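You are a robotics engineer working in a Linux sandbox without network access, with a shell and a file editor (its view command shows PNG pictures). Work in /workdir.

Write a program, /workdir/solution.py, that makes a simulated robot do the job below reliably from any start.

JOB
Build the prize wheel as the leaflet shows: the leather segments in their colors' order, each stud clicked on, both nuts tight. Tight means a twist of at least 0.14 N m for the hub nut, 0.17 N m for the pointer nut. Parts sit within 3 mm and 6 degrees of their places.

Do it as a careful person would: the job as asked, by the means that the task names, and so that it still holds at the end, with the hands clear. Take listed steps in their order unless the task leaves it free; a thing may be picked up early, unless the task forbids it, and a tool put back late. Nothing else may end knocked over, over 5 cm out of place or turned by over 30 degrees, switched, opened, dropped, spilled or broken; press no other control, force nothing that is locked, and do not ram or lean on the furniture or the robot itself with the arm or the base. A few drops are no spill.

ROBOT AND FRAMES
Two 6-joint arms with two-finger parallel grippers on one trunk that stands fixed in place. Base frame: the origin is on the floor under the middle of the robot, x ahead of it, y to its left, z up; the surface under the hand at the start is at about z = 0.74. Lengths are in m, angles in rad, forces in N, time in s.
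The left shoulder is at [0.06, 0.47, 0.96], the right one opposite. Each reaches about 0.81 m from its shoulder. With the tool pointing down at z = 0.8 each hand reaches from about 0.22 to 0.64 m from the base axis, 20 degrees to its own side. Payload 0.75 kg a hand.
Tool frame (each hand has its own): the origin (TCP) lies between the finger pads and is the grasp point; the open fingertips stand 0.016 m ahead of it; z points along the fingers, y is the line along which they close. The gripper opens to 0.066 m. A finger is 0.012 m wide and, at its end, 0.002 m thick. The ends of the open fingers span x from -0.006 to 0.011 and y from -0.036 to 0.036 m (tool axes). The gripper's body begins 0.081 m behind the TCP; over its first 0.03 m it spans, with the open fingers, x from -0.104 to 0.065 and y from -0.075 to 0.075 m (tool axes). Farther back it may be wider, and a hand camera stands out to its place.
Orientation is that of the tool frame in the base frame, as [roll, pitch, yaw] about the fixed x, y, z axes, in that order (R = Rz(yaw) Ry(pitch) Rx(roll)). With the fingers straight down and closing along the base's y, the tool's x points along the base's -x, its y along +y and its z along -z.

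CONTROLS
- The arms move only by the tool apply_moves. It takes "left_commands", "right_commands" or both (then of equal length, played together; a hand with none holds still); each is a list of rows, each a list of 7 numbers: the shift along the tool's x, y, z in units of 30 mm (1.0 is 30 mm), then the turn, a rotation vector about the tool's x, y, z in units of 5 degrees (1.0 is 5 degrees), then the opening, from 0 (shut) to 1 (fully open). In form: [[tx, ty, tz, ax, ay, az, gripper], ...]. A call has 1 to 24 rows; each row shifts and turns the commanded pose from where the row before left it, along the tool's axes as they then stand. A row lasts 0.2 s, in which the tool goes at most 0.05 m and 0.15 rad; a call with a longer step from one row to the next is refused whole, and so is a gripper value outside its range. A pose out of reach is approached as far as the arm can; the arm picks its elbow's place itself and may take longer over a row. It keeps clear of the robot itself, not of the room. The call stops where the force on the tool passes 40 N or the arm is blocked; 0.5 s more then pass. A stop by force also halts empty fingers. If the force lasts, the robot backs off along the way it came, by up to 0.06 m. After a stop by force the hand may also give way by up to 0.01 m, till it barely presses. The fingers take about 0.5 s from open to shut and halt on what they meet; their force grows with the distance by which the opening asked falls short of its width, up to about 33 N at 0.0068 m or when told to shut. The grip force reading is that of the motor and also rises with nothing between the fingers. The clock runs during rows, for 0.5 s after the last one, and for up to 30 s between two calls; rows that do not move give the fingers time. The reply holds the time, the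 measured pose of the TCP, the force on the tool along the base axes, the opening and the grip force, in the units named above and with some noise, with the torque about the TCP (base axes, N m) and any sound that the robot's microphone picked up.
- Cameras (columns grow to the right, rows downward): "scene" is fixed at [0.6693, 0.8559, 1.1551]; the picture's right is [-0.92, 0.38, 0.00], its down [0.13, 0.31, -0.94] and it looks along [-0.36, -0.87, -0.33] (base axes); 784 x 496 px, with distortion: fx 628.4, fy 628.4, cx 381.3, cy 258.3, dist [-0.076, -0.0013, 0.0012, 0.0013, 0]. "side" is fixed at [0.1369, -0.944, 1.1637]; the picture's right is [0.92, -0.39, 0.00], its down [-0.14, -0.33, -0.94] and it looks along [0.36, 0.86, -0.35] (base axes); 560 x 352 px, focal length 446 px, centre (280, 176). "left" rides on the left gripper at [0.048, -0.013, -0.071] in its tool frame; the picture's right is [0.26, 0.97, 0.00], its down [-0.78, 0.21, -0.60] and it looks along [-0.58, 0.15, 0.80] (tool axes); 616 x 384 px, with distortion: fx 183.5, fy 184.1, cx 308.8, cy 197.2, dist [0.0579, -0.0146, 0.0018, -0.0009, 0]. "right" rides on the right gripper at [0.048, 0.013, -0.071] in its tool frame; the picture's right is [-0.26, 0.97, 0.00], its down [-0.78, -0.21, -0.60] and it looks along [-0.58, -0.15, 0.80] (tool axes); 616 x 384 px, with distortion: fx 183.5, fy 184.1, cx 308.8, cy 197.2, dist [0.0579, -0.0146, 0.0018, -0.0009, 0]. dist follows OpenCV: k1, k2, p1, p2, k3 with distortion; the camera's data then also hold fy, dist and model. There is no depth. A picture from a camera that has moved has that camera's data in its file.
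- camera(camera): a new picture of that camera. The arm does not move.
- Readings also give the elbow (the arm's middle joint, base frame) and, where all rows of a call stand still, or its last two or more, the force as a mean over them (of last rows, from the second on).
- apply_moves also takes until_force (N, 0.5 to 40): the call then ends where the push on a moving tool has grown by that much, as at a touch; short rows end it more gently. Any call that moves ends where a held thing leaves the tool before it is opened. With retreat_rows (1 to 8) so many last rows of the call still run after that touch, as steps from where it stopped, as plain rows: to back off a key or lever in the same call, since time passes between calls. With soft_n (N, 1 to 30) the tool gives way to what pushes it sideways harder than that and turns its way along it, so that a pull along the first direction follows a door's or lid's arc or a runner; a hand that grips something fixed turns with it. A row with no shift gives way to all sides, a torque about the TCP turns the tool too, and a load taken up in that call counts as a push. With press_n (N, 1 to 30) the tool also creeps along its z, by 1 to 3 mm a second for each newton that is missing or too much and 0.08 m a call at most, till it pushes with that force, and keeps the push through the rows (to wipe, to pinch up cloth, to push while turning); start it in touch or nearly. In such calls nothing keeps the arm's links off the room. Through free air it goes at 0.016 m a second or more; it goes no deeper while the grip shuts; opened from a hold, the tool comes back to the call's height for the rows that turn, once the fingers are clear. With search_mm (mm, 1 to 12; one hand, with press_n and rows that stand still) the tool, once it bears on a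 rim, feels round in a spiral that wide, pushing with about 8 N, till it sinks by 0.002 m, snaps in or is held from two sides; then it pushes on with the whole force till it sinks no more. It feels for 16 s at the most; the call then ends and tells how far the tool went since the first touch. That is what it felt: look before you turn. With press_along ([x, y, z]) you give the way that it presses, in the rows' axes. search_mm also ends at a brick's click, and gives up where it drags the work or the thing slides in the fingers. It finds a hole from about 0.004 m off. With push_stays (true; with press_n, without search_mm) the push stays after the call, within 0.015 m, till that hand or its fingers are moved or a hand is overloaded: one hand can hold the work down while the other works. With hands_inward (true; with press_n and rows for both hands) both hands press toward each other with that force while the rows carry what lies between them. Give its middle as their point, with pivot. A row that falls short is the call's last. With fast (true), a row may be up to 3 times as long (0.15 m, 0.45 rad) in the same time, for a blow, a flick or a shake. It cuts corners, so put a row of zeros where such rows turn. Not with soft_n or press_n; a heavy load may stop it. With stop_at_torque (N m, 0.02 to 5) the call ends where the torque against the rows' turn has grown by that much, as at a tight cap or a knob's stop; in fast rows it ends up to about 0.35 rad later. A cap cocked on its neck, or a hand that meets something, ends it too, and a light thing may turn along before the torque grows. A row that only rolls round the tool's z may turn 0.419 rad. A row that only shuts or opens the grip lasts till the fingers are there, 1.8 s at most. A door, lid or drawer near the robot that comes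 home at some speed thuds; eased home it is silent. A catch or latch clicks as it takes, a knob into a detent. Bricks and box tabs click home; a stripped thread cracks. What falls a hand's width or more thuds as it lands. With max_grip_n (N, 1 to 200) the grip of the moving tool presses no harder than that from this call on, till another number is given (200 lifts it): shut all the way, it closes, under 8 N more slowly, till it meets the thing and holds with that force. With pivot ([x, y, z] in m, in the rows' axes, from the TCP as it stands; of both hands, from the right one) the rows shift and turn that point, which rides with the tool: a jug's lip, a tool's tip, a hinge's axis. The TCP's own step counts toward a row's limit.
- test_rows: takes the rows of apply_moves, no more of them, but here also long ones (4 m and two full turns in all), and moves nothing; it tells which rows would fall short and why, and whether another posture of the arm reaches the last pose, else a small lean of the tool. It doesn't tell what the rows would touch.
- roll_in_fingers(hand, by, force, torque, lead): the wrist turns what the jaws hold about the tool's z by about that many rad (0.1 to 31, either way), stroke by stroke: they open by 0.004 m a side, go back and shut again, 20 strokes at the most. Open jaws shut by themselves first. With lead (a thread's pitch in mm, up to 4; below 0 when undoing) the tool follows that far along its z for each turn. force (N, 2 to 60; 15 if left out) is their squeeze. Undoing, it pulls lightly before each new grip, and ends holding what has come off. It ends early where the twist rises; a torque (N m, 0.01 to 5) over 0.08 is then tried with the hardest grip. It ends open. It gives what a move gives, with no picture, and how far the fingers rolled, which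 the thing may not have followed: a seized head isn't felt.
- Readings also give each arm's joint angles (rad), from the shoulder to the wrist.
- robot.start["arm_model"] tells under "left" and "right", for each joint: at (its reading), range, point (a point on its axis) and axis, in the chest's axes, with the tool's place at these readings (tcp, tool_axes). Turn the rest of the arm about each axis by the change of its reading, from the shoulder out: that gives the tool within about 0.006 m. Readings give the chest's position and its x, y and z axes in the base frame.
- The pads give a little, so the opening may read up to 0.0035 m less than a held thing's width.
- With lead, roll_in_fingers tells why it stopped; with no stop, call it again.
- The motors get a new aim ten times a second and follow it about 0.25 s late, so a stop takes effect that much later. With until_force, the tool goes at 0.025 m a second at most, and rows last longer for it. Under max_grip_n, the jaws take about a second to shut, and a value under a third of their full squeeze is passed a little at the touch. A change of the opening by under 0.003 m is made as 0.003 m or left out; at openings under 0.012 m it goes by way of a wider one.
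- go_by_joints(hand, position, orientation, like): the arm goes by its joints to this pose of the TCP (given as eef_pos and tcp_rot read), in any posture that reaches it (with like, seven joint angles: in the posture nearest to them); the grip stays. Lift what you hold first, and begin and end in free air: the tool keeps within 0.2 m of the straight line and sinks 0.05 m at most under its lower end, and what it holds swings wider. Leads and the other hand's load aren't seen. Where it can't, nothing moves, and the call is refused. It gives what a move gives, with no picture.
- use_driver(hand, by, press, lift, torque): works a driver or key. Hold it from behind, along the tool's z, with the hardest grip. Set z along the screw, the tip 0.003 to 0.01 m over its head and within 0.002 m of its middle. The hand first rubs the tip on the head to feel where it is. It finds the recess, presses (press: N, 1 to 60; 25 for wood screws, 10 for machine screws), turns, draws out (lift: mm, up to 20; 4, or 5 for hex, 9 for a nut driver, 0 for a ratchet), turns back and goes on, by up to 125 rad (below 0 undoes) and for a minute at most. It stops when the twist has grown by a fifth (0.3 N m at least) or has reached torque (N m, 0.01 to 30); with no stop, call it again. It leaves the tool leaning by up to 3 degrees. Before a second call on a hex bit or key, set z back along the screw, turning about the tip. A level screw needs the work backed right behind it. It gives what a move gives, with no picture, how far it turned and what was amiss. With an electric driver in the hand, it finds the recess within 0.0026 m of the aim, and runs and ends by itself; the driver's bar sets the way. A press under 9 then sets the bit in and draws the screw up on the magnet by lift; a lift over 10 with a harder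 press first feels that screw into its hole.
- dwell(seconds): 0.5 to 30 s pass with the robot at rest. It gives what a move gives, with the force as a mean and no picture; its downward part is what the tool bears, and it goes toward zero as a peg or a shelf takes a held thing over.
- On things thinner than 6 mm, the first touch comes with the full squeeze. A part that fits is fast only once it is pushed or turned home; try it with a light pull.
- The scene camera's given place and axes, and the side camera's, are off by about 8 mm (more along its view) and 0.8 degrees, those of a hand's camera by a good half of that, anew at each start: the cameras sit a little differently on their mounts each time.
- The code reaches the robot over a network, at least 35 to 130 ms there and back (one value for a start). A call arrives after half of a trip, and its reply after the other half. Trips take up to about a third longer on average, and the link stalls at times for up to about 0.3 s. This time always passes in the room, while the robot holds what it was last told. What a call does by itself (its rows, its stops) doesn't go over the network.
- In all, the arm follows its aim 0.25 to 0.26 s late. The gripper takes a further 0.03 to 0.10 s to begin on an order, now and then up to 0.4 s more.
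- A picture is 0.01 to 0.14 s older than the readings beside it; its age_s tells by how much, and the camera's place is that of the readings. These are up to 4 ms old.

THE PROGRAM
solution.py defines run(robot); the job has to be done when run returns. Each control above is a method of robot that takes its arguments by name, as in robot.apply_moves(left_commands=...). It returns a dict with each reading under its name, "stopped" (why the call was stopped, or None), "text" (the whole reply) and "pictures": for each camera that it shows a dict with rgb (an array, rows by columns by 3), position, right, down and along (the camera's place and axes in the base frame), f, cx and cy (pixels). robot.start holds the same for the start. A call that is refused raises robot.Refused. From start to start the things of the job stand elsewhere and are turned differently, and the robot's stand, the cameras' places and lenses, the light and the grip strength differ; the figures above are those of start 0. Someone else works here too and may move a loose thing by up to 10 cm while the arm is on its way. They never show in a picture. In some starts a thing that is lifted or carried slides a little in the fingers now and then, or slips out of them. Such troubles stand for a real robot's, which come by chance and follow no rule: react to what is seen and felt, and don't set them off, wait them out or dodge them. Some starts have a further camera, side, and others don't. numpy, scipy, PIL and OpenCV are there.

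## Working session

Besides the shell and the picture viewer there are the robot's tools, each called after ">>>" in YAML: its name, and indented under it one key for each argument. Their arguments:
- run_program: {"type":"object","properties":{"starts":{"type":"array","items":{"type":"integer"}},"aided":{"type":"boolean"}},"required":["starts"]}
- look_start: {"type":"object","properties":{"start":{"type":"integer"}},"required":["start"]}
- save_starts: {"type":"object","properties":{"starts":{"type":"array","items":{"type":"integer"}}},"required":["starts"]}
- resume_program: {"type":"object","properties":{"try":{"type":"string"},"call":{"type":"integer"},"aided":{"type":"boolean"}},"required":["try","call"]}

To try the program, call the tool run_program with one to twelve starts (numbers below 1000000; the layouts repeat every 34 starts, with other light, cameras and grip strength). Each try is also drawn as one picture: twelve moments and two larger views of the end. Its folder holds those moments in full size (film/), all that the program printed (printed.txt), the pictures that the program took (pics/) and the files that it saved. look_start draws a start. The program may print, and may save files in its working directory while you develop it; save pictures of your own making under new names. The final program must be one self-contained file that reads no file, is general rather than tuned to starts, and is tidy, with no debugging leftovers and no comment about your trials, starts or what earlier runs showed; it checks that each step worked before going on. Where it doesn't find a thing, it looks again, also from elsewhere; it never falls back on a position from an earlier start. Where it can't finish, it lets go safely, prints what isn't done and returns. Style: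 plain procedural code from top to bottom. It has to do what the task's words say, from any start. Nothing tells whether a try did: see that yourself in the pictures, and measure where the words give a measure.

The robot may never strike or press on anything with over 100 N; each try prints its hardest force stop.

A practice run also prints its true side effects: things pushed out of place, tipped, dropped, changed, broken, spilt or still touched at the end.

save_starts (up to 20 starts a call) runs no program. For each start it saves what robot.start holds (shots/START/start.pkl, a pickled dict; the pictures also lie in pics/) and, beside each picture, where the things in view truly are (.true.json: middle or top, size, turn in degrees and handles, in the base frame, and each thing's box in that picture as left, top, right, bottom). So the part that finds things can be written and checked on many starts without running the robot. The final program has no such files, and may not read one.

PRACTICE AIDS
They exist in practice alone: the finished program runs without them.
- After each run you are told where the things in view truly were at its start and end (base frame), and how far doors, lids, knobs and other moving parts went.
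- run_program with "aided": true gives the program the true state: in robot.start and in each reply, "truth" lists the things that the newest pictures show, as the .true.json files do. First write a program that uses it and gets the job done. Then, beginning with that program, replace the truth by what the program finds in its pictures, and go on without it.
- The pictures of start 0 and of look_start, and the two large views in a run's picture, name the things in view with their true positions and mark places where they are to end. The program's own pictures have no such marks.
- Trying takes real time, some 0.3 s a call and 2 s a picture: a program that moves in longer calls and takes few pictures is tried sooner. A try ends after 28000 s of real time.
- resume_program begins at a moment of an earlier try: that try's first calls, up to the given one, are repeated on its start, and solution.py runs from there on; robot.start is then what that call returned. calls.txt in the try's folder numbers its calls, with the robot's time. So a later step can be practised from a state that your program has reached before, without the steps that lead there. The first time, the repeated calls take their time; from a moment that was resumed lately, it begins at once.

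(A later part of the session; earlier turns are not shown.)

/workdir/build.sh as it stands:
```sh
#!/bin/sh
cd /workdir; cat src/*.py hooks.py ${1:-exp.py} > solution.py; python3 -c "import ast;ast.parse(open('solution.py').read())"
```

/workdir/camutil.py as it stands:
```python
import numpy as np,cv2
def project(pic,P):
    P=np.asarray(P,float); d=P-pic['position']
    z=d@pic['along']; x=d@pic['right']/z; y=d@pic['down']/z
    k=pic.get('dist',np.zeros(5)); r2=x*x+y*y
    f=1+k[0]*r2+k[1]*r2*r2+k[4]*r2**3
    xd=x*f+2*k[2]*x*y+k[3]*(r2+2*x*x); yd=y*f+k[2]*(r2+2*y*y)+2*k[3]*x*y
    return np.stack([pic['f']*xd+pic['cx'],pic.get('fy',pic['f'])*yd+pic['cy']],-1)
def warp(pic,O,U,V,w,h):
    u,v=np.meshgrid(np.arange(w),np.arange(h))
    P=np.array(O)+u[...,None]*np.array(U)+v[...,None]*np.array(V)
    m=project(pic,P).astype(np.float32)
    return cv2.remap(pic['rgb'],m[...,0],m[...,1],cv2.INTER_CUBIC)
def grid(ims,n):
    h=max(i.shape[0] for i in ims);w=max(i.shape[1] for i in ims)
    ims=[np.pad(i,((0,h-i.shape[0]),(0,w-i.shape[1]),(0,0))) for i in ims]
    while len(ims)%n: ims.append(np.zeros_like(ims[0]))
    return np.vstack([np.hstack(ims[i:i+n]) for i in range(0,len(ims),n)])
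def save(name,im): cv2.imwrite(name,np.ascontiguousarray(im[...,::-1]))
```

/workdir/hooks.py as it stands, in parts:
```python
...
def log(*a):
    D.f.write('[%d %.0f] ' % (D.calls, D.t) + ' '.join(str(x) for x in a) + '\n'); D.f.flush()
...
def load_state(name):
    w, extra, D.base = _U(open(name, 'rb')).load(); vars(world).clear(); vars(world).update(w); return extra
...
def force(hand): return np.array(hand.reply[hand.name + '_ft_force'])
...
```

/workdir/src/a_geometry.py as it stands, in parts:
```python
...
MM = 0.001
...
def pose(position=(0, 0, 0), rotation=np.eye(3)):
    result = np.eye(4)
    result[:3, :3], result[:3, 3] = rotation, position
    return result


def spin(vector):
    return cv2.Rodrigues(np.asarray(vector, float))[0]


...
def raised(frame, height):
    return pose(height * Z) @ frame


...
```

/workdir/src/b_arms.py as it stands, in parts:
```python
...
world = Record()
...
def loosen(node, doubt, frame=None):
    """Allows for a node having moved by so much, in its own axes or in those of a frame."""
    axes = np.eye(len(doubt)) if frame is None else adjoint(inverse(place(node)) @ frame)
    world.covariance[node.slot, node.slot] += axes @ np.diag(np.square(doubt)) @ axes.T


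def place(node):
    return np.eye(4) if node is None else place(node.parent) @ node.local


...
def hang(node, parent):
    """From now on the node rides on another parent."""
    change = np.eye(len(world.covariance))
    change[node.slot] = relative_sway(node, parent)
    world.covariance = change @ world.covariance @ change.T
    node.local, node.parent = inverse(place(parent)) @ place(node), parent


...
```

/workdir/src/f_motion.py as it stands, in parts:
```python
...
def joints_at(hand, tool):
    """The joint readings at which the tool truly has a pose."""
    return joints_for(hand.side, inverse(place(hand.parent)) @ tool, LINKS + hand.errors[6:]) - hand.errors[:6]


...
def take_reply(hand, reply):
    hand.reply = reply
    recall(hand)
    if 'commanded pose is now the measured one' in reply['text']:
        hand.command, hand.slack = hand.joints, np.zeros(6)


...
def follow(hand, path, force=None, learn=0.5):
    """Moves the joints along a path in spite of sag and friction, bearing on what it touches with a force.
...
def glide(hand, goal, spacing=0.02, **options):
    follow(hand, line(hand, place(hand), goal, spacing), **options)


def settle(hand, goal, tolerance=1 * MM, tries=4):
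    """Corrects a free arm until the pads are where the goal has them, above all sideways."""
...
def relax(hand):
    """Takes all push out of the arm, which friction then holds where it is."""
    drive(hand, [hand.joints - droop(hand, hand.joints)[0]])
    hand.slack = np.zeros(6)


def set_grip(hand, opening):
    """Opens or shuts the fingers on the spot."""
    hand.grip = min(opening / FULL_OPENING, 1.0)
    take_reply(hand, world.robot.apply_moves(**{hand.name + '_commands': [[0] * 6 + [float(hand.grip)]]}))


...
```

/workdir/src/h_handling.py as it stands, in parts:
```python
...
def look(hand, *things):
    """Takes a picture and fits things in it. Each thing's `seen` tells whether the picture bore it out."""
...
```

```bash
cd /workdir && cat src/g_plan.py; cat dev.py t6.py; ls runs | tail -20; grep -n "" runs/021_start6/log.txt | tail -30 | cut -c1-220
```

```text
# ---------------------------------------------------------------- choosing grips and places

# Where the pads take each kind of part (mm), and the tool's yaws that fit it (degrees; None for any).
GRIPS = {'plinth': ((0, 0, 36), None), 'bush': ((0, 0, 8), None), 'disc': ((0, 0, 22), None),
         'segment': ((-3.3, 0, 7), (90, 270)), 'stud': ((0, 0, 6.5), None), 'cover': ((0, 0, 8), None),
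         'hub nut': ((0, 0, 12), None), 'post': ((0, 0, 36), (0, 90, 180, 270)), 'arrow': ((10, 0, 6.2), (0, 180)),
         'pointer nut': ((0, 0, 11), None)}
FINGERTIP = BLADE[:2] * [MM, 0, MM]
EASY_SPAN = 0.55
CELL = 4 * MM


def skin(shape, spacing):
    """Points along all edges of a shape."""
    return np.vstack([np.linspace(*ends, int(norm(ends[1] - ends[0]) / spacing) + 2) for ends in shape.ends])


BARE_FINGER, BARE_BODY = solid([BLADE, KNUCKLE, FINGER_ROOT]), solid([BODY])
FINGER_SKIN, BODY_SKIN = skin(BARE_FINGER, 4 * MM), skin(BARE_BODY, 10 * MM)


def distance_to(shape, frame, points):
    """How near points come to a shape, up to 2 cm."""
    points, nearest = carry(inverse(frame), points), 0.02
    for hull in shape.hulls:
        near = points[norm(points - hull.middle) < hull.radius + 0.02]
        if len(near):
            nearest = min(nearest, (near @ hull.planes[:, :3].T + hull.planes[:, 3]).max(1).min())
    return nearest


def leaflet_distance(points):
    """How near points come to the room of the leaflet, which leans back behind the mat."""
    offset = points - place(world.things['mat'])[:3, 3]
    front = MAT_SIZE[0] / 2 + 0.3 * offset[:, 2] - offset[:, 0]
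    return np.maximum(front, abs(offset[:, 1]) - 0.25).min()


def room(tool, opening, skip=None):
    """The least distance of the gripper from things. The floor counts as 4 mm lower than it is."""
    pieces = [(BARE_FINGER, frame, FINGER_SKIN) for frame in finger_frames(tool, opening)]
    pieces.append((BARE_BODY, tool, BODY_SKIN))
    points = np.vstack([carry(frame, spots) for _, frame, spots in pieces])
    nearest = min(points[:, 2].min() - TABLE + 4 * MM, leaflet_distance(points))
    for thing in world.things.values():
        frame = place(thing)
        if thing.kind == 'mat':
            nearest = min(nearest, distance_to(thing.shape, raised(frame, -4 * MM), points))
        elif thing is not skip and norm((frame - tool)[:2, 3]) < thing.shape.radius + 0.22:
            corners = carry(frame, thing.shape.points)
            nearest = min(nearest, distance_to(thing.shape, frame, points),
                          *(distance_to(shape, piece, corners) for shape, piece, _ in pieces))
    return nearest


def crowding(tool, opening, skip=None, turn=0.0):
    """How cramped the gripper is, with the wheel turned by an angle; infinite if it touches."""
    disc = world.things['disc']
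    present, disc.local = disc.local, turned(disc.local, turn)
    free = room(tool, opening, skip)
    disc.local = present
    return np.inf if free < 1 * MM else max(0.0, 5 - free / MM) * 0.4


def strain(hand, tool):
    """How awkward a pose is for the arm; infinite if it or the way up from it is out of reach."""
    joints = joints_at(hand, tool)
    if (joints < JOINT_RANGE[0]).any() or (joints > JOINT_RANGE[1] - 0.1).any() or joints[5] < JOINT_RANGE[0, 5] + 0.1:
        return np.inf
    if not reachable(hand, raised(tool, 0.03), 0.1):
        return np.inf
    return 0.1 * joints[5] ** 2 + 0.5 * joints[3] ** 2 + 3 * max(0, 0.95 - joints[2])


def option(frame, cost=0.0, turn=0.0):
    """A pose to choose, with its cost and the turn of the wheel that it needs."""
    return Record(frame=frame, cost=cost, turn=turn)


def cheapest(hand, options, opening, skip, limit):
    """The tool pose with the lowest cost under a limit, counting strain and crowding."""
    best = None
    rated = [option(choice.frame, choice.cost + strain(hand, choice.frame), choice.turn)
             for choice in options if choice.cost < limit]
    for choice in sorted(rated, key=lambda choice: choice.cost):
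        if choice.cost >= limit:
            break
        choice.cost += crowding(choice.frame, opening, skip, choice.turn)
        if choice.cost < limit:
            best, limit = choice, choice.cost
    return best


def pads_at(point, axes, floor):
    """The tool with its pads at a point, or as much higher as keeps its tips off a floor."""
    tips = (FINGERTIP - PAD) @ axes[2] + point[2]
    return pose(point - axes @ PAD + max(0, floor + 2 * MM - tips.min()) * Z, axes)


def tips_on(point, axes):
    """The tool with its fingertips resting on a point."""
    return pose(point - axes @ FINGERTIP.mean(0) + np.ptp(FINGERTIP @ axes[2]) / 2 * Z, axes)


def approach_opening(thing):
    return min(thing.shape.width + 14 * MM, FULL_OPENING)


def release_opening(thing):
    return thing.shape.width + 8 * MM


def plan_move(thing, places, most_tilt=45, keep_turn=False):
    """The best hand and grip with which an upright thing gets to one of some places, or None."""
    point, yaws = np.array(GRIPS[thing.kind][0]) * MM, GRIPS[thing.kind][1] or range(0, 360, 20)
    groups = [[yaw] for yaw in yaws] if keep_turn or thing.shape.symmetry == 1 else [yaws]
    tilts = sorted(range(-most_tilt, most_tilt + 1, 5), key=abs)
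    best, limit = None, np.inf
    for tilt, hand, group in itertools.product(tilts, world.hands.values(), groups):
        grips = [pads_at(point, tool_axes(yaw * DEG, tilt * DEG), 0) for yaw in group]
        starts = [option(place(thing) @ grip, max(tilt / 15, -tilt / 20)) for grip in grips]
        start = cheapest(hand, starts, approach_opening(thing), None, limit)
        if start:
            ends = [option(end.frame @ grip, start.cost + end.cost, end.turn) for end in places for grip in grips]
            end = cheapest(hand, ends, release_opening(thing), thing, limit)
            if end:
                grip, limit = inverse(place(thing)) @ start.frame, end.cost
                best = Record(hand=hand, grip=grip, target=end.frame @ inverse(grip), turn=end.turn, cost=end.cost,
                              tilt=tilt)
    return best


def clearance(skip):
    """A function that tells how far points on the table are from things."""
    free = np.ones((400, 250), np.uint8)
    for thing in world.things.values():
        if thing.kind != 'mat' and thing not in skip:
            cells = (carry(place(thing), thing.shape.points)[:, :2] + [0, 0.8]) / CELL
            cv2.fillConvexPoly(free, cv2.convexHull(cells.round().astype(np.int32)), 0)
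    distances = cv2.distanceTransform(free, cv2.DIST_L2, 5) * CELL

    def at(points):
        cells = np.clip((points[..., :2] + [0, 0.8]) / CELL, 0, [249, 399]).round().astype(int)
        return distances[cells[..., 1], cells[..., 0]]
    return at


def free_places(thing, receiver, giver):
    """Places on the mat where one hand can leave a thing upright for another."""
    radius = norm((thing.shape.points - thing.shape.middle)[:, :2]).max()
    points = np.array([(x, y, MAT) for x in np.arange(0.28, 0.62, 0.01) for y in np.arange(-0.5, 0.5, 0.01)])
    free = clearance([thing])(points) - radius
    costs = ((0.04 - free).clip(0) / 0.02 + (span(receiver, points) - EASY_SPAN).clip(0) / 0.01
             + (span(giver, points) - EASY_SPAN).clip(0) / 0.05 + norm(points - place(thing)[:3, 3]) / 0.5
             + ~on_mat(points, radius + 0.025) * 0.5)
    costs[(free < 8 * MM) | ~on_mat(points, min(radius + 0.01, 0.04))] = np.inf
    places = []
    while len(places) < 5 and costs.min() < np.inf:
        places.append((points[costs.argmin()], costs.min()))
        costs[norm(points - places[-1][0]) < 0.035] = np.inf
    yaws = np.arange(0, 360, 30) * DEG if thing.shape.symmetry in (1, 4) else [0.0]
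    return [option(rested(thing.shape, spin(yaw * Z), point), cost) for point, cost in places for yaw in yaws]


def plan_righting(thing):
    """A grip and a place with which a tumbled part gets as nearly upright as it can, or None."""
    frame = place(thing)
    point = carry(frame, np.array(GRIPS[thing.kind][0]) * MM)
    hand, floor = nearest_hand(point), carry(frame, thing.shape.points)[:, 2].min()
    lines = [frame[:3, :3] @ spin(yaw * DEG * Z) @ Y for yaw in GRIPS[thing.kind][1] or range(0, 360, 10)]
    flattest = min(abs(across[2]) for across in lines)
    yaws = {round(heading(across) / DEG - 90) for across in lines if abs(across[2]) < flattest + 0.03}
    spots = {tuple(end.frame[:2, 3]): end for end in free_places(thing, hand, hand)}.values()
    choices = []
    for yaw, first, last in itertools.product(yaws, range(-45, 46, 5), range(-45, 46, 5)):
        tool = pads_at(point, tool_axes(yaw * DEG, first * DEG), floor)
        left = np.arccos(np.clip(tool_axes(0, last * DEG)[2] @ tool[:3, :3].T @ frame[:3, 2], -1, 1)) / DEG
        if left < lean(frame) / DEG - 15:
            choices.append((max(0, left - 12) / 6 + (first ** 2 + last ** 2) / 1500, yaw, first, last, tool))
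    best, limit, starts = None, np.inf, {}
    for cost, yaw, first, last, tool in sorted(choices, key=lambda choice: choice[0]):
        if (yaw, first) not in starts:
            starts[yaw, first] = cheapest(hand, [option(tool)], approach_opening(thing), None, limit - cost)
        if starts[yaw, first]:
            grip = inverse(frame) @ tool
            ends = [option(set_on_floor(thing, grip, pose(end.frame[:3, 3], tool_axes(way * DEG, last * DEG))),
                           cost + starts[yaw, first].cost + end.cost)
                    for end in spots for way in range(0, 360, 30) if cost + end.cost < limit]
            end = cheapest(hand, ends, release_opening(thing), thing, limit)
            if end:
                best, limit = Record(hand=hand, grip=grip, target=end.frame @ inverse(grip), cost=end.cost), end.cost
    return best


def set_on_floor(thing, grip, tool):
    """The tool raised or lowered until its tips or the thing in its grip meet the floor."""
    points = np.vstack([carry(tool @ inverse(grip), thing.shape.points), carry(tool, FINGERTIP)])
    return raised(tool, floor_height(tool[:3, 3]) - points[:, 2].min())


def plan_dial(turn):
    """The hand and the poses with which shut fingertips turn the wheel by an angle, or None."""
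    disc, best, limit = world.things['disc'], None, np.inf
    shares = np.linspace(0, 1, 2 * int(abs(turn) / 0.25) + 3)
    segments = [thing.local[:3, 3] for thing in world.things.values()
                if thing.kind == 'segment' and thing.parent is disc]
    for tilt, hand, sector, side in itertools.product(range(0, 40, 8), world.hands.values(), range(6), (17, -17)):
        point = spin((60 * sector + side) * DEG * Z) @ [0.078, 0, 7.8 * MM]
        point[2] += 14 * MM * any(norm(point - segment) < 0.035 for segment in segments)
        points = [carry(turned(place(disc), share * turn), point) for share in shares]
        way = outward(hand, points[len(points) // 2])
        tools = [tips_on(point, tool_axes(way, tilt * DEG)) for point in points]
        cost = tilt / 15 + max(strain(hand, tool) for tool in tools) + hand.name.startswith('l') * 0.1
        for share, tool in zip(shares, tools):
            if cost < limit:
                cost += crowding(raised(tool, 6 * MM), 0, None, share * turn) / len(tools)
        if cost < limit:
            best, limit = Record(hand=hand, tools=tools, opening=0), cost
    return best


def plan_slide(thing):
    """The hand and the poses with which two fingertips slide a flat part to where it is easier to grip, or None."""
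    frame, free = place(thing), clearance([thing])
    top = carry(frame, np.array([*GRIPS[thing.kind][0][:2], 0]) * MM + thing.shape.height * Z)
    hand, outline = nearest_hand(top), skin(thing.shape, 0.01)
    way, least = outward(hand, top), min(free(carry(frame, outline)).min(), 6 * MM)
    grips = [pads_at(np.array(GRIPS[thing.kind][0]) * MM, tool_axes(yaw * DEG, tilt * DEG), 0)
             for yaw in GRIPS[thing.kind][1] or [0, 60, 120] for tilt in (-30, -15, 0, 15, 30)]

    def trouble(frame):
        wrists = np.array([carry(frame @ grip, -LINKS[2] * Z) for grip in grips])
        return max(span(hand, wrists).min(), 0.5) - 2 * min(free(carry(frame, outline)).min(), 0.015)

    choices = []
    for length, bearing, turn in itertools.product((0, 0.02, 0.04, 0.07), range(0, 360, 30), (-35, -20, 0, 20, 35)):
        moves = [pose(top + share * length * spin(bearing * DEG * Z)[:, 0], spin(share * turn * DEG * Z)) @ pose(-top)
                 for share in np.linspace(0, 1, 6)]
        swept = np.array([carry(move @ frame, outline) for move in moves])
        climbs = (on_mat(swept) & (swept[..., 2] < MAT - 3 * MM)).sum(1)
        if free(swept).min() >= least and climbs.max() <= climbs[0] + 2 and in_work_area(swept[-1]).all():
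            if on_mat(carry(moves[-1], top), 0.01) or not on_mat(top):
                choices.append((trouble(moves[-1] @ frame) + 0.05 * length, turn, moves))
    for cost, turn, moves in sorted(choices, key=lambda choice: choice[0])[:40]:
        for tilt in range(0, 50, 5):
            tools = [move @ tips_on(top, tool_axes(way - turn * DEG / 2, tilt * DEG)) for move in moves]
            if cost < trouble(frame) and all(strain(hand, tool) + crowding(tool, 0.014, thing) < 4 for tool in tools):
                return Record(hand=hand, tools=tools, opening=0.014)
    return None


def plan_drag(handle, rate):
    """A move of the plinth by a handle on its spindle. rate tells the cost of places for spindle and pointer pin."""
    plinth = world.things['plinth']
    frame = place(plinth)
    free = clearance([thing for thing in world.things.values() if thing.mounted or thing is plinth])
    outline = carry(frame, skin(solid([plinth.shape.hulls[0].points / MM]), 0.01))
    corners = carry(frame, plinth.shape.hulls[0].points)
    shifts = np.array([(x, y, 0) for x in np.arange(-0.2, 0.1, 0.01) for y in np.arange(-0.3, 0.3, 0.01)] + [0 * Z])
    costs = rate(frame[:3, 3] + shifts, carry(frame, POINTER_PIN * X) + shifts) + norm(shifts) / 0.3
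    for shift in shifts[np.argsort(costs)[:np.count_nonzero(costs < costs[-1] - 0.3)]]:
        if (on_mat(corners + shift, -0.01) >= on_mat(corners, -0.01)).all() and all(
                free(outline + share * shift).min() >= min(free(outline).min() - CELL, 0.01 + 0.1 * norm(share * shift))
                for share in np.linspace(0.1, 1, 10)):
            plan = plan_move(handle, [option(pose(shift) @ place(handle))], 35, keep_turn=True)
            if plan:
                plan.shift = shift
                return plan
    return None
import os,glob,pickle,sys
os.environ['OMP_NUM_THREADS']='1';os.environ['OPENBLAS_NUM_THREADS']='1'
exec(compile(''.join(open(f).read() for f in sorted(glob.glob('/workdir/src/*.py'))+['/workdir/hooks.py']),'core','exec'))
cv2.setNumThreads(1)
from camutil import grid,save
np.set_printoptions(precision=3,suppress=True,linewidth=200)
START0=pickle.load(open('/workdir/shots/0/start.pkl','rb'))
def overlay(view,bodies,k=2,others=None,col=(0,255,0),im=None,gamma=1):
    if im is None: im=cv2.resize((255*(view.rgb.clip(0,255)/255)**gamma).astype(np.uint8),None,fx=k,fy=k,interpolation=cv2.INTER_CUBIC)
    for i,(shape,frame) in enumerate(bodies):
        p,_,_=visible_edges(view,shape,frame,bodies[:i]+bodies[i+1:] if others is None else others)
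        for u in project(view,carry(frame,p)):
            a=np.round((u+0.5)*k-0.5).astype(int)
            if 0<=a[1]<im.shape[0] and 0<=a[0]<im.shape[1]: im[a[1],a[0]]=col
    return im
def logview(l):
    h=world.hands[l['cam']];h.opening=l['r'][l['cam']+'_grip_width'];return make_view(h,l['pic'])
def truth_err(T,quiet=False):
    out=[]
    for t in T:
        w=t['name'].split();n=w[0] if 'segment' in w else w[-1]
        c=[x for k,x in world.things.items() if k.split()[0]==n]
        if not c: out.append(n+':MISSING');continue
        th=min(c,key=lambda x:norm(carry(place(x),x.shape.middle)-t['centre']));F=place(th);e=(carry(F,th.shape.middle)-t['centre'])*1e3
        out.append('%s(%.0f %.0f %.0f%s)'%(n,*e,' t%.0f/%d'%(lean(F)/DEG,t['tilt']) if t['tilt'] or lean(F)>2*DEG else ''))
    return ' '.join(out)
def scene(view,k=1,**kw):
    enter(view);b=blockers(view);return overlay(view,b,k,**kw)
from dev import *
D.robot=None
import glob
def show(path,k=2,crop=None):
    name,pic,truth=load_state(path);h=world.hands[name];v=make_view(h,pic);im=scene(v,k)
    return im if crop is None else im[crop[1]*k:crop[3]*k,crop[0]*k:crop[2]*k]
if __name__=='__main__':
    run=sys.argv[1]
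    save('v/a.png',grid([show(f'runs/{run}/snap{int(n):03d}.pkl',2,(120,0,520,280)) for n in sys.argv[2:]],2))
010_start0
011_start0
012_start0
013_start0
014_start0
015_start0
016_start0
017_start0
017_start105
017_start35
017_start70
018_start105
018_start35
018_start70
019_start35
019_start70
020_start0
021_start1
021_start6
021_start9
384:[659 900] grasp hub nut [ 0.5 -0.3  0.9  0.1  0.3 -0.2]
385:[662 902] look hub nut True 0.90
386:[662 902] held 0.0286 [ 1.2 -0.7  0.9  0.2 -0.4 -0.6]
387:[664 906] look hub nut True 0.90 mat None 0.99
388:[666 908] put down [-0.9  1.3 -0.3 -0.2  0.   0. ]
389:[670 911] look hub nut True 0.95
390:[670 911] PLAN hub nut ('right', 0, 0, np.float64(0.0))
391:[673 922] look hub nut True 0.89 mat True 0.99
392:[675 923] look hub nut True 0.87
393:[678 926] grasp hub nut [-1.1  0.9 -1.4  0.3 -0.4 -0.8]
394:[681 928] look hub nut True 0.82
395:[681 928] held 0.0286 [-0.2 -2.  -2.1 -0.8  0.6 -0.6]
396:[681 928] STATE hub nut_held call 681
397:[683 931] look hub nut True 0.83 plinth True 0.94
398:[685 932] look hub nut True 0.79 plinth None 0.94
399:[686 933] ready [ 0.6 -0.1 11.5 -0.1 -0.1 -0. ]
400:[687 934] touch [ 0.2  0.4  6.1  0.2  0.  -0.1]
401:[687 934] STATE hub nut_on call 687
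402:[687 934] Traceback (most recent call last):
403:  File "solution.py", line 1827, in run
404:    experiment(D.robot)
405:    ~~~~~~~~~~^^^^^^^^^
406:  File "solution.py", line 1840, in experiment
407:    mount('hub nut')
408:    ~~~~~^^^^^^^^^^^
409:  File "solution.py", line 1747, in mount
410:    raise SystemError('nut')
411:SystemError: nut
412:
413:[687 934] END 170 pics 1403 s real
```

```bash
cd /workdir && cat > exp.py <<'E'
def experiment(robot):
    load_state('/workdir/runs/021_start6/st_hub nut_on.pkl'); T = world.things
    for h in world.hands.values(): take_reply(h, robot.start)
    h = world.hands['right']; nut = h.held
    log('joints', h.joints, 'nut in tool', nut.local[:3, 3] * 1e3, h.opening)
    off = lambda: np.r_[(place(nut) - place(T['plinth']))[:3, 3] * 1e3].round(1)
    look(h, nut, T['plinth']); log(off(), force(h))
    glide(h, raised(place(h), -1 * MM), force=-3 * Z); log('bear', off(), force(h))
    for k in range(3):
        r = robot.roll_in_fingers(hand='right', by=6.3, force=15, torque=0.25, lead=1.0)
        log(r['text']); log({a: b for a, b in r.items() if a not in ('text', 'pictures', 'truth')})
        take_reply(h, r)
        if h.held: hang(nut, T['plinth']); h.held = None
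        loosen(nut, [1 * MM, 1 * MM, 2 * MM, 0.03, 0.03, 0])
        look(h, nut, T['plinth']); log(off(), h.joints, (place(h) - place(T['plinth']))[:3, 3] * 1e3)
E
./build.sh
```

```text
(no output)
```

>>> resume_program:
  try: "021_start6"
  call: 687
  aided: true

```text
start 6: the program ran to its end; ended at 1088 s after 8 calls; force stops 0; side effects: pw cover is still touched; picture: runs/022_start6/film.png
truly, at the start (base frame, m): wheel plinth middle [0.428, -0.01, 0.8], turned -90.0 degrees; nylon bush middle [0.416, 0.289, 0.76], turned -104.0 degrees; wheel disc middle [0.563, 0.363, 0.769], turned 7.0 degrees; red leather segment middle [0.549, -0.215, 0.759], turned 9.0 degrees; cream leather segment middle [0.3, -0.345, 0.759], turned 18.0 degrees; blue leather segment middle [0.431, -0.195, 0.759], turned 0.0 degrees; yellow leather segment middle [0.571, -0.339, 0.759], turned 95.0 degrees; black leather segment middle [0.412, -0.403, 0.759], turned 103.0 degrees; green leather segment middle [0.329, -0.213, 0.759], turned -40.0 degrees; hub cover middle [0.43, 0.148, 0.761], turned -90.0 degrees; pointer post middle [0.354, 0.162, 0.782], turned -2.0 degrees; pointer arrow middle [0.505, 0.165, 0.757], turned 152.0 degrees; dome stud middle [0.275, 0.372, 0.759], turned 52.0 degrees; dome stud middle [0.296, 0.453, 0.747], turned -173.0 degrees; dome stud middle [0.268, 0.328, 0.759], turned -93.0 degrees; dome stud middle [0.283, 0.083, 0.759], turned 108.0 degrees
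truly, at the end (base frame, m): wheel plinth middle [0.406, -0.172, 0.8], turned -90.0 degrees; nylon bush middle [0.379, -0.173, 0.78], turned -58.0 degrees; wheel disc middle [0.378, -0.173, 0.805], turned 151.0 degrees; red leather segment middle [0.44, -0.172, 0.803], turned 1.0 degrees; cream leather segment middle [0.408, -0.119, 0.803], turned 61.0 degrees; blue leather segment middle [0.346, -0.12, 0.803], turned 121.0 degrees; yellow leather segment middle [0.316, -0.174, 0.803], turned -179.0 degrees; black leather segment middle [0.349, -0.227, 0.803], turned -119.0 degrees; green leather segment middle [0.411, -0.227, 0.803], turned -59.0 degrees; hub cover middle [0.378, -0.173, 0.821], turned 150.0 degrees; pointer post middle [0.354, 0.162, 0.782], turned -2.0 degrees; pointer arrow middle [0.505, 0.165, 0.757], turned 152.0 degrees; dome stud middle [0.41, -0.115, 0.819], turned 15.0 degrees; dome stud middle [0.444, -0.172, 0.819], turned -116.0 degrees; dome stud middle [0.413, -0.229, 0.818], turned -71.0 degrees; dome stud middle [0.344, -0.117, 0.819], turned -174.0 degrees
calls 8 pics 4 real 1248
```

```bash
cd /workdir && cat runs/022_start6/log.txt | cut -c1-600 | grep -v '^left_\|^chest'; ls runs/022_start6; python3 t6.py 022_start6 1 2 3 4
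```

```text
[0 0] joints [ 0.763  0.438  1.647 -0.04   1.065  0.083] nut in tool [ 5.172 -0.145 25.131] 0.0286
[1 0] look hub nut True 0.82 plinth None 0.94
[1 0] [ 0.5  0.1 84.2] [1.2 2.1 4.8]
[2 935] bear [ 0.4  0.1 84. ] [-0.1  0.3  8.4]
[3 964]    REPLY roll_in_fingers {'hand': 'right', 'by': 6.3, 'force': 15, 'torque': 0.25, 'lead': 1.0} ['fingers rolled: 2.67', 'strokes: 5', 'stopped: the arm has no room for the strokes']
[3 964] time: 964.3
right_eef_pos: [0.3762, -0.1781, 0.8575]
right_tcp_rot: [3.133, 0.033, 0.84]
right_ft_force: [-3.7, -0.4, -0.4]
right_wrist_torque: [0.08, -0.21, 0.14]
right_grip_width: 0.0291
right_grasp_force: 13.0
right_joint angles: [0.75, 0.424, 0.0, 1.677, -0.014, 1.072, 3.06]
right_elbow: [0.1899, -0.349, 1.2091]
fingers rolled: 2.67
strokes: 5
stopped: the arm has no room for the strokes
[3 964] {'stopped': 'the arm has no room for the strokes', 'time': 964.3, 'left_eef_pos': [0.2775, 0.4902, 0.9809], 'left_tcp_rot': [-3.042, 0.011, -3.084], 'left_ft_force': [1.6, -1.6, -0.9], 'left_wrist_torque': [-0.02, 0.0, 0.04], 'left_grip_width': 0.0377, 'left_grasp_force': 0.0, 'left_joint angles': [-0.183, -0.433, 0.0, 2.265, 0.103, 1.312, -0.154], 'left_elbow': [-0.0099, 0.457, 1.2569], 'right_eef_pos': [0.3762, -0.1781, 0.8575], 'right_tcp_rot': [3.133, 0.033, 0.84], 'right_ft_force': [-3.7, -0.4, -0.4], 'right_wrist_torque': [0.08, -0.21, 0.14], 'right_grip_width': 0.0291, 'right_gr
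[4 964] look hub nut True 0.62 plinth None 0.94
[4 964] [-0.3  0.1 83.5] [ 0.75   0.427  1.672 -0.012  1.077  3.059] [ -2.926  -3.84  107.536]
[5 1032]    REPLY roll_in_fingers {'hand': 'right', 'by': 6.3, 'force': 15, 'torque': 0.25, 'lead': 1.0} ['fingers rolled: 0.035', 'strokes: 3', 'stopped: the arm has no room for the strokes']
[5 1032] time: 1032.4
right_eef_pos: [0.3778, -0.1774, 0.8435]
right_tcp_rot: [-3.136, 0.042, 0.824]
right_ft_force: [-1.7, 0.2, 3.2]
right_mean force: [-1.49, 0.01, 3.32]
right_wrist_torque: [0.02, -0.11, -0.06]
right_grip_width: 0.0499
right_grasp_force: 12.8
right_joint angles: [0.744, 0.459, 0.0, 1.674, 0.003, 1.051, 3.06]
right_elbow: [0.1969, -0.344, 1.2031]
fingers rolled: 0.035
strokes: 3
stopped: the arm has no room for the strokes
[5 1032] {'stopped': 'the arm has no room for the strokes', 'time': 1032.4, 'left_eef_pos': [0.2774, 0.4905, 0.9814], 'left_tcp_rot': [-3.042, 0.012, -3.084], 'left_ft_force': [0.6, 0.7, -0.9], 'left_mean force': [0.37, -0.04, -0.23], 'left_wrist_torque': [0.01, -0.03, 0.0], 'left_grip_width': 0.0377, 'left_grasp_force': 0.0, 'left_joint angles': [-0.185, -0.435, 0.0, 2.265, 0.103, 1.314, -0.155], 'left_elbow': [-0.011, 0.457, 1.2569], 'right_eef_pos': [0.3778, -0.1774, 0.8435], 'right_tcp_rot': [-3.136, 0.042, 0.824], 'right_ft_force': [-1.7, 0.2, 3.2], 'right_mean force': [-1.49, 0.01, 3.32]
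[6 1032] look hub nut True 0.70 plinth None 0.94
[6 1032] [ 0.1  0.5 84.2] [0.742 0.461 1.668 0.004 1.057 3.058] [-1.065 -3.14  93.475]
[7 1088]    REPLY roll_in_fingers {'hand': 'right', 'by': 6.3, 'force': 15, 'torque': 0.25, 'lead': 1.0} ['fingers rolled: 0.052', 'strokes: 3', 'stopped: the arm has no room for the strokes']
[7 1088] time: 1087.8
right_eef_pos: [0.3792, -0.1788, 0.8331]
right_tcp_rot: [-3.094, 0.031, 1.292]
right_ft_force: [-1.1, 0.1, 3.5]
right_wrist_torque: [0.06, -0.09, 0.18]
right_grip_width: 0.0504
right_grasp_force: 13.0
right_joint angles: [0.73, 0.483, 0.0, 1.672, 0.026, 1.038, 2.564]
right_elbow: [0.2029, -0.3421, 1.1979]
fingers rolled: 0.052
strokes: 3
stopped: the arm has no room for the strokes
[7 1088] {'stopped': 'the arm has no room for the strokes', 'time': 1087.8, 'left_eef_pos': [0.2775, 0.4902, 0.9815], 'left_tcp_rot': [-3.042, 0.012, -3.085], 'left_ft_force': [-0.7, 0.8, -0.6], 'left_wrist_torque': [0.01, -0.02, 0.02], 'left_grip_width': 0.0377, 'left_grasp_force': 0.0, 'left_joint angles': [-0.185, -0.435, 0.0, 2.265, 0.103, 1.314, -0.155], 'left_elbow': [-0.011, 0.457, 1.2569], 'right_eef_pos': [0.3792, -0.1788, 0.8331], 'right_tcp_rot': [-3.094, 0.031, 1.292], 'right_ft_force': [-1.1, 0.1, 3.5], 'right_wrist_torque': [0.06, -0.09, 0.18], 'right_grip_width': 0.0504, 'right_
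[8 1088] look hub nut True 0.68 plinth None 0.94
[8 1088] [-0.1  0.1 84.4] [0.729 0.485 1.667 0.027 1.044 2.564] [ 0.434 -4.628 83.214]
[8 1088] END 4 pics 1248 s real
calls.txt
drives.pkl
film
film.png
log.txt
pics
printed.txt
snap001.pkl
snap002.pkl
snap003.pkl
snap004.pkl
solution.py
st_end.pkl
```

View /workdir/v/a.png

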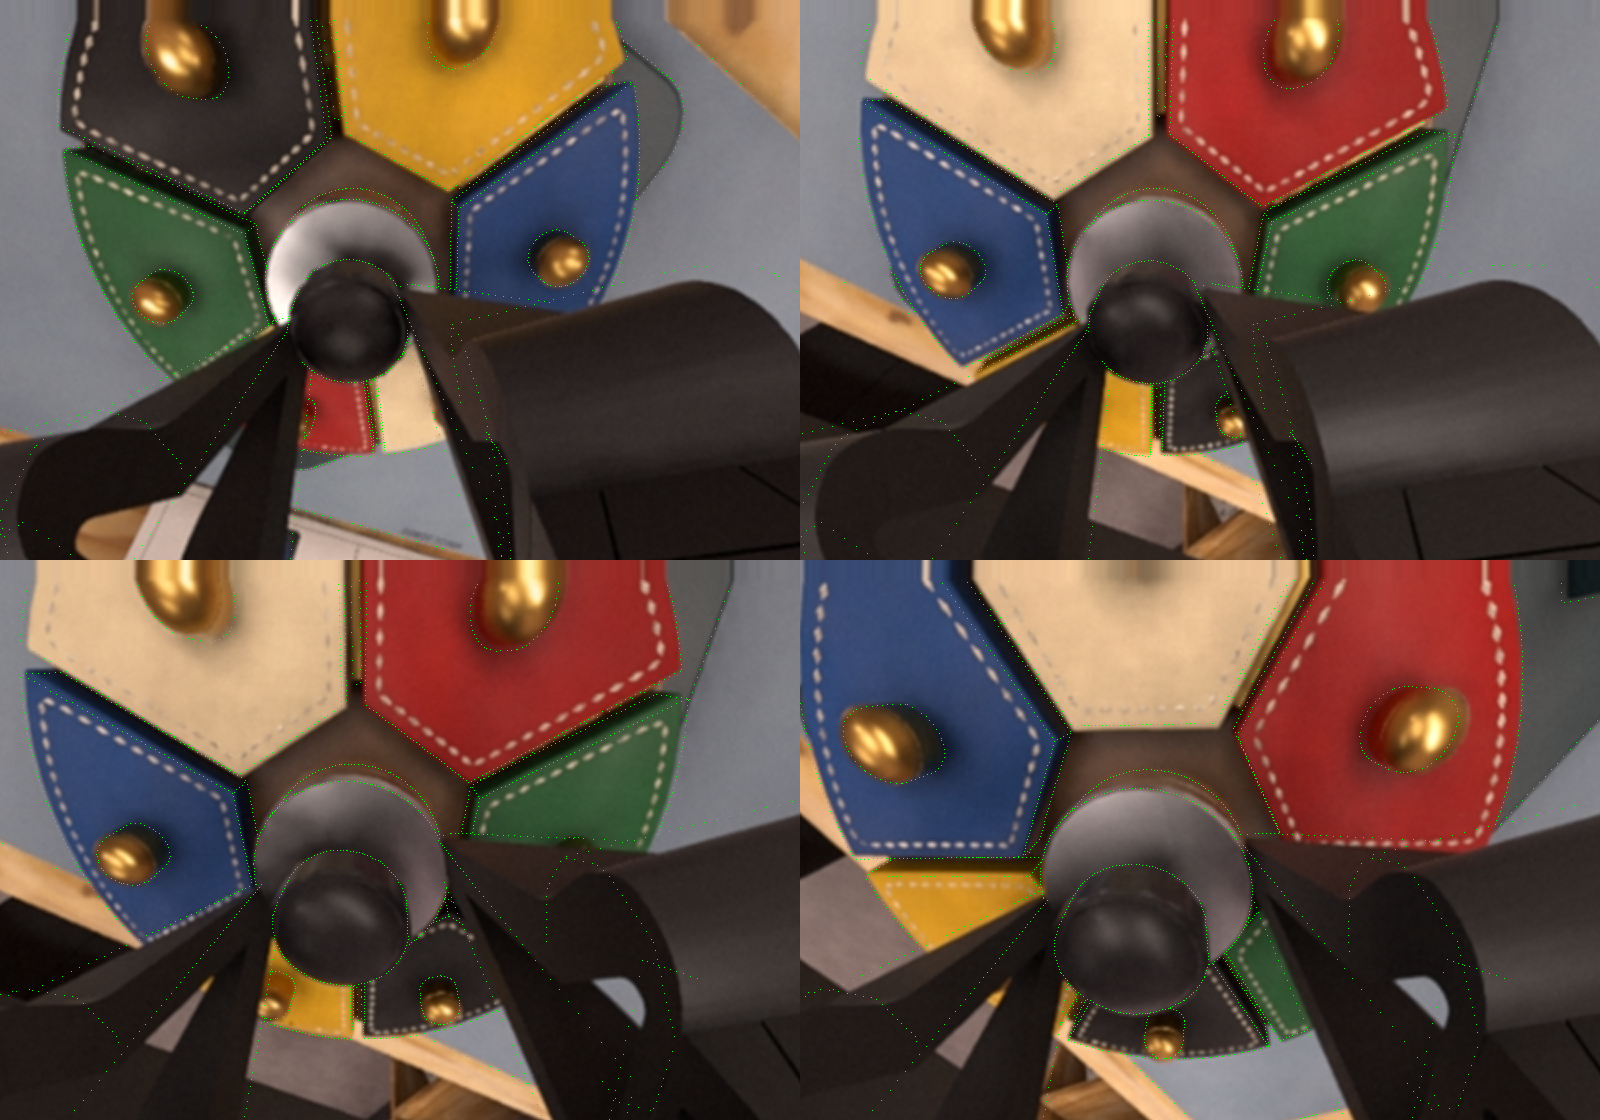

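```bash
cd /workdir && cat > exp.py <<'E'
def about(point, angle):
    return pose(point, spin(angle * Z)) @ pose(-np.asarray(point))
def experiment(robot):
    load_state('/workdir/runs/021_start6/st_hub nut_on.pkl'); T = world.things
    for h in world.hands.values(): take_reply(h, robot.start)
    h = world.hands['right']; nut = h.held
    off = lambda: np.r_[(place(nut) - place(T['plinth']))[:3, 3] * 1e3].round(2)
    state = lambda: (off(), 'z %.2f' % (place(h)[2, 3] * 1e3), 'q6 %.3f' % h.joints[5], 'defl %.3f' % ((h.command - h.joints)[5] * 10.4), force(h), h.reply['right_wrist_torque'], h.opening, h.reply['right_grasp_force'])
    def turn(angle, push=None, **o):
        start, c = place(h), place(T['plinth'])[:3, 3]
        n = int(abs(angle) / 0.12) + 1
        if push is not None: start = pose((c - place(nut)[:3, 3]) * [1, 1, 0]) @ start if h.held else start
        path = [joints_at(h, about(c, -angle * k / n) @ start) for k in range(1, n + 1)]
        follow(h, path, force=None if push is None else -push * Z)
    glide(h, raised(place(h), 4 * MM)); turn(-2.6 - h.joints[5]); look(h, nut, T['plinth']); log('back', *state())
    goal = lambda z: pose(place(T['plinth'])[:3, 3] + z * Z - place(nut)[:3, 3]) @ place(h)
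    settle(h, goal(0.088), 0.7 * MM, 3); log('ready', *state())
    glide(h, goal(0.084), 0.004, learn=0); log('touch', *state())
    glide(h, goal(0.083), force=-3 * Z); log('bear', *state())
    for k in range(5):
        turn(1.05, 3); log('turn', *state())
    look(h, nut, T['plinth']); log('seen', *state())
    q = h.joints
    follow(h, [q] * 2, force=3 * Z); log('pull', *state())
    follow(h, [q] * 2, force=-1 * Z); log('unpull', *state())
    for s in range(3):
        relax(h); set_grip(h, 0.04); hang(nut, T['plinth']); h.held = None
        turn(-5.25); look(h, nut, T['plinth']); log('back', *state())
        set_grip(h, 0); hang(nut, h); h.held = nut; log('shut', *state())
        for k in range(10):
            turn(0.525, 2); log('turn', *state())
            if (h.command - h.joints)[5] * 10.4 > 0.2: break
        else: continue
        break
    relax(h); set_grip(h, 0.04); hang(nut, T['plinth']); h.held = None
    look(h, nut, T['plinth']); log('end', *state())
E
./build.sh
```

```text
(no output)
```

>>> resume_program:
  try: "021_start6"
  call: 687
  aided: true

```text
start 6: the program ran to its end; ended at 1048 s after 65 calls; force stops 0; side effects: none; picture: runs/023_start6/film.png
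truly, at the start (base frame, m): wheel plinth middle [0.428, -0.01, 0.8], turned -90.0 degrees; nylon bush middle [0.416, 0.289, 0.76], turned -104.0 degrees; wheel disc middle [0.563, 0.363, 0.769], turned 7.0 degrees; red leather segment middle [0.549, -0.215, 0.759], turned 9.0 degrees; cream leather segment middle [0.3, -0.345, 0.759], turned 18.0 degrees; blue leather segment middle [0.431, -0.195, 0.759], turned 0.0 degrees; yellow leather segment middle [0.571, -0.339, 0.759], turned 95.0 degrees; black leather segment middle [0.412, -0.403, 0.759], turned 103.0 degrees; green leather segment middle [0.329, -0.213, 0.759], turned -40.0 degrees; hub cover middle [0.43, 0.148, 0.761], turned -90.0 degrees; pointer post middle [0.354, 0.162, 0.782], turned -2.0 degrees; pointer arrow middle [0.505, 0.165, 0.757], turned 152.0 degrees; dome stud middle [0.275, 0.372, 0.759], turned 52.0 degrees; dome stud middle [0.296, 0.453, 0.747], turned -173.0 degrees; dome stud middle [0.268, 0.328, 0.759], turned -93.0 degrees; dome stud middle [0.283, 0.083, 0.759], turned 108.0 degrees
truly, at the end (base frame, m): wheel plinth middle [0.405, -0.173, 0.8], turned -90.0 degrees; wheel disc middle [0.377, -0.173, 0.805], turned 152.0 degrees; red leather segment middle [0.439, -0.172, 0.803], turned 2.0 degrees; cream leather segment middle [0.406, -0.119, 0.803], turned 61.0 degrees; blue leather segment middle [0.344, -0.12, 0.803], turned 121.0 degrees; yellow leather segment middle [0.315, -0.175, 0.803], turned -179.0 degrees; black leather segment middle [0.348, -0.228, 0.803], turned -119.0 degrees; green leather segment middle [0.409, -0.226, 0.803], turned -58.0 degrees; hub cover middle [0.377, -0.173, 0.821], turned 162.0 degrees; pointer post middle [0.354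, 0.162, 0.782], turned -2.0 degrees; pointer arrow middle [0.505, 0.165, 0.757], turned 152.0 degrees; dome stud middle [0.408, -0.116, 0.819], turned 16.0 degrees; dome stud middle [0.443, -0.172, 0.819], turned -116.0 degrees; dome stud middle [0.412, -0.23, 0.818], turned -71.0 degrees; dome stud middle [0.342, -0.118, 0.819], turned -173.0 degrees; dome stud middle [0.311, -0.176, 0.819], turned -29.0 degrees
calls 65 pics 6 real 226
```

```bash
cd /workdir && cat runs/023_start6/log.txt | cut -c1-250
```

```text
[3 940] look hub nut True 0.81 plinth None 0.94
[3 940] back [ 0.46  0.19 85.9 ] z 863.88 q6 -2.590 defl -0.005 [ 6.4  8.3 -3.2] [-0.11, 0.11, -0.09] 0.0283 22.6
[4 941] ready [ 0.   -0.26 87.22] z 865.19 q6 -2.590 defl -0.050 [ 2.4  2.5 -5.8] [0.21, -0.16, -0.15] 0.0283 22.9
[5 942] touch [-0.12  0.15 85.53] z 863.48 q6 -2.588 defl 0.031 [-2.8 -3.1  6. ] [0.16, 0.01, 0.06] 0.0283 23.4
[6 943] bear [-0.08  0.23 85.56] z 863.51 q6 -2.587 defl 0.042 [-3.2 -4.6  8.9] [0.1, -0.14, -0.01] 0.0283 22.8
[7 946] turn [-1.25  0.9  84.44] z 862.41 q6 -1.533 defl 0.077 [-6.5 -7.   1.4] [0.19, -0.01, 0.12] 0.0281 23.1
[8 948] turn [ 0.09  1.23 84.02] z 861.99 q6 -0.507 defl 0.141 [-1.2 -0.7  4.8] [-0.34, -0.19, 0.17] 0.0281 22.8
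[9 950] turn [ 1.03  0.24 83.89] z 861.85 q6 0.525 defl 0.062 [ 5.8  5.1 -3.6] [0.08, -0.15, 0.1] 0.0281 22.5
[10 953] turn [ 0.6  -1.04 83.51] z 861.48 q6 1.576 defl 0.081 [ 7.9  5.4 -1.1] [-0.05, 0.11, 0.15] 0.0281 22.7
[11 955] turn [-0.89 -1.45 83.61] z 861.59 q6 2.637 defl 0.125 [ 0.9 -1.  -2.2] [0.13, 0.08, 0.1] 0.0281 23.2
[12 955] look hub nut True 0.57 plinth True 0.97
[12 955] seen [-0.35 -0.32 83.87] z 861.72 q6 2.637 defl 0.127 [ 0.9 -1.  -2.2] [0.13, 0.08, 0.1] 0.0281 23.2
[13 956] pull [-0.9  -0.43 83.82] z 861.66 q6 2.637 defl -0.052 [ -6.   -3.3 -15. ] [0.01, -0.14, -0.08] 0.0281 22.9
[14 957] unpull [-0.75 -0.54 83.76] z 861.59 q6 2.630 defl 0.023 [-3.1 -2.4  0. ] [0.1, -0.39, -0.09] 0.0281 23.1
[19 970] look hub nut True 0.81 plinth None 0.97
[19 970] back [-0.35 -0.22 83.79] z 863.59 q6 -2.605 defl -0.016 [ 5.1  5.5 -3.7] [0.08, -0.02, -0.15] 0.04 0.0
[20 971] shut [-0.35 -0.22 83.79] z 863.20 q6 -2.603 defl -0.044 [6.8 7.7 0.1] [-0.1, 0.17, -0.04] 0.0283 22.8
[21 972] turn [-0.62  0.03 83.74] z 863.18 q6 -2.079 defl 0.129 [-7.3 -9.   2.7] [0.3, -0.14, 0.13] 0.0283 23.2
[22 974] turn [-0.88  0.41 83.57] z 863.02 q6 -1.562 defl 0.100 [-5.4 -5.8  2.6] [-0.01, 0.08, 0.16] 0.0283 23.1
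[23 976] turn [-0.75  0.84 83.71] z 863.16 q6 -1.048 defl 0.088 [-8.2 -6.6  1.6] [0.2, -0.23, 0.15] 0.0283 23.0
[24 977] turn [-0.31  0.92 83.55] z 862.99 q6 -0.537 defl 0.091 [-4.  -4.1  2.2] [-0.06, -0.13, 0.11] 0.0283 22.6
[25 979] turn [-0.    1.14 83.37] z 862.82 q6 -0.025 defl 0.084 [4.9 6.2 0.3] [-0.33, -0.26, 0.15] 0.0283 22.9
[26 980] turn [ 0.36  0.96 83.27] z 862.72 q6 0.491 defl 0.104 [4.4 4.2 0.7] [0.09, -0.23, 0.14] 0.0283 22.9
[27 982] turn [ 0.37  0.62 83.24] z 862.70 q6 1.006 defl 0.154 [8.7 8.  0.6] [-0.22, 0.08, 0.1] 0.0283 23.1
[28 984] turn [ 0.56  0.17 83.07] z 862.53 q6 1.536 defl 0.078 [ 7.2  6.4 -0.5] [0.14, -0.06, 0.12] 0.0283 22.8
[29 985] turn [ 0.68  0.07 82.91] z 862.37 q6 2.063 defl 0.139 [10.3  8.4 -0.7] [0.0, 0.03, 0.08] 0.0283 23.6
[30 987] turn [ 0.26 -0.58 83.15] z 862.61 q6 2.596 defl 0.059 [ 1.6 -0.3 -3.8] [0.1, 0.04, 0.1] 0.0283 22.9
[35 999] look hub nut True 0.79 plinth None 0.97
[35 999] back [ 0.23 -0.62 83.17] z 863.45 q6 -2.655 defl -0.003 [ 9.1  8.1 -2.6] [-0.03, 0.1, -0.15] 0.0403 0.0
[36 1000] shut [ 0.23 -0.62 83.17] z 863.60 q6 -2.653 defl -0.021 [ 3.2  3.2 -0.5] [0.07, -0.06, -0.15] 0.0283 23.4
[37 1002] turn [-0.23 -0.44 83.08] z 863.53 q6 -2.138 defl 0.101 [-7.6 -8.2  2.2] [0.3, -0.24, 0.14] 0.0283 23.2
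[38 1003] turn [-0.92 -0.24 82.87] z 863.33 q6 -1.638 defl 0.178 [-8.4 -7.7  0.7] [0.24, -0.35, 0.18] 0.0283 22.7
[39 1005] turn [-1.27  0.1  82.7 ] z 863.13 q6 -1.133 defl 0.064 [ 6.7  6.5 -0.6] [-0.1, 0.06, 0.16] 0.0283 23.6
[40 1006] turn [-1.3   0.48 82.71] z 863.14 q6 -0.634 defl 0.125 [ 7.   8.3 -0.5] [-0.08, 0.05, 0.16] 0.0283 22.8
[41 1008] turn [-1.09  0.98 82.46] z 862.89 q6 -0.129 defl 0.136 [5.4 7.3 0.2] [0.01, -0.33, 0.12] 0.0283 22.9
[42 1010] turn [-0.48  1.35 82.36] z 862.80 q6 0.389 defl 0.104 [ 5.6  7.7 -0.4] [-0.1, -0.12, 0.06] 0.0283 23.0
[43 1012] turn [-0.04  1.27 82.39] z 862.82 q6 0.914 defl 0.160 [ 6.8  6.2 -0.7] [-0.13, -0.12, 0.11] 0.0283 23.0
[44 1013] turn [ 0.48  1.41 82.41] z 862.82 q6 1.447 defl 0.175 [ 9.6  8.4 -0.1] [-0.37, 0.37, 0.08] 0.0283 22.4
[45 1015] turn [ 0.98  0.49 82.3 ] z 862.73 q6 1.994 defl 0.075 [ 9.8  8.  -0.1] [0.07, 0.19, 0.09] 0.0283 23.3
[46 1016] turn [ 1.13  0.02 82.37] z 862.80 q6 2.530 defl 0.158 [-5.  -6.3  0.5] [0.13, -0.15, 0.11] 0.0283 22.9
[51 1028] look hub nut True 0.78 plinth None 0.97
[51 1028] back [ 0.24 -0.62 82.3 ] z 864.74 q6 -2.732 defl 0.008 [ 8.8  7.1 -1.5] [-0.02, 0.11, -0.13] 0.0403 0.1
[52 1029] shut [ 0.24 -0.62 82.3 ] z 864.70 q6 -2.730 defl -0.008 [2.8 2.2 0.4] [0.12, -0.09, -0.11] 0.0283 23.2
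[53 1031] turn [-0.26 -0.73 82.27] z 864.69 q6 -2.222 defl 0.076 [-7.4 -8.3  1.3] [0.34, -0.12, 0.19] 0.0283 23.1
[54 1033] turn [-0.88 -0.49 82.03] z 864.46 q6 -1.726 defl 0.119 [-10.  -10.5   3.7] [0.07, -0.22, 0.14] 0.0283 23.0
[55 1034] turn [-1.38 -0.27 81.93] z 864.34 q6 -1.231 defl 0.087 [7.4 7.6 0.9] [-0.02, -0.04, 0.15] 0.0283 23.3
[56 1036] turn [-1.31  0.47 81.79] z 864.18 q6 -0.730 defl 0.063 [ 5.4  5.8 -0.4] [0.09, -0.1, 0.16] 0.0283 23.4
[57 1038] turn [-1.21  0.87 81.96] z 864.35 q6 -0.222 defl 0.106 [ 7.6  8.2 -0.3] [-0.1, 0.06, 0.16] 0.0283 22.7
[58 1039] turn [-0.71  1.58 81.75] z 864.12 q6 0.297 defl 0.131 [ 9.8  7.9 -0.2] [-0.08, 0.1, 0.07] 0.0283 22.7
[59 1041] turn [-0.06  1.4  81.65] z 864.03 q6 0.831 defl 0.125 [9.3 9.1 0.3] [-0.29, 0.14, 0.07] 0.0283 22.8
[60 1042] turn [ 0.48  1.44 81.52] z 863.88 q6 1.372 defl 0.199 [10.2 10.1 -0.2] [-0.19, 0.17, 0.06] 0.0283 22.8
[61 1044] turn [ 0.88  0.73 81.49] z 863.85 q6 1.928 defl 0.068 [-4.6 -5.2  0.2] [0.13, -0.16, 0.1] 0.0283 23.3
[62 1046] turn [ 0.82  0.24 81.43] z 863.78 q6 2.472 defl 0.114 [-3.8 -4.2 -0.2] [0.16, 0.06, 0.13] 0.0283 23.3
[65 1048] look hub nut True 0.77 plinth True 0.86
[65 1048] end [ 0.69  0.2  81.64] z 864.01 q6 2.470 defl 0.020 [ 0.3  1.2 -0.4] [-0.05, 0.11, 0.02] 0.0403 0.1
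[65 1048] END 6 pics 226 s real
```

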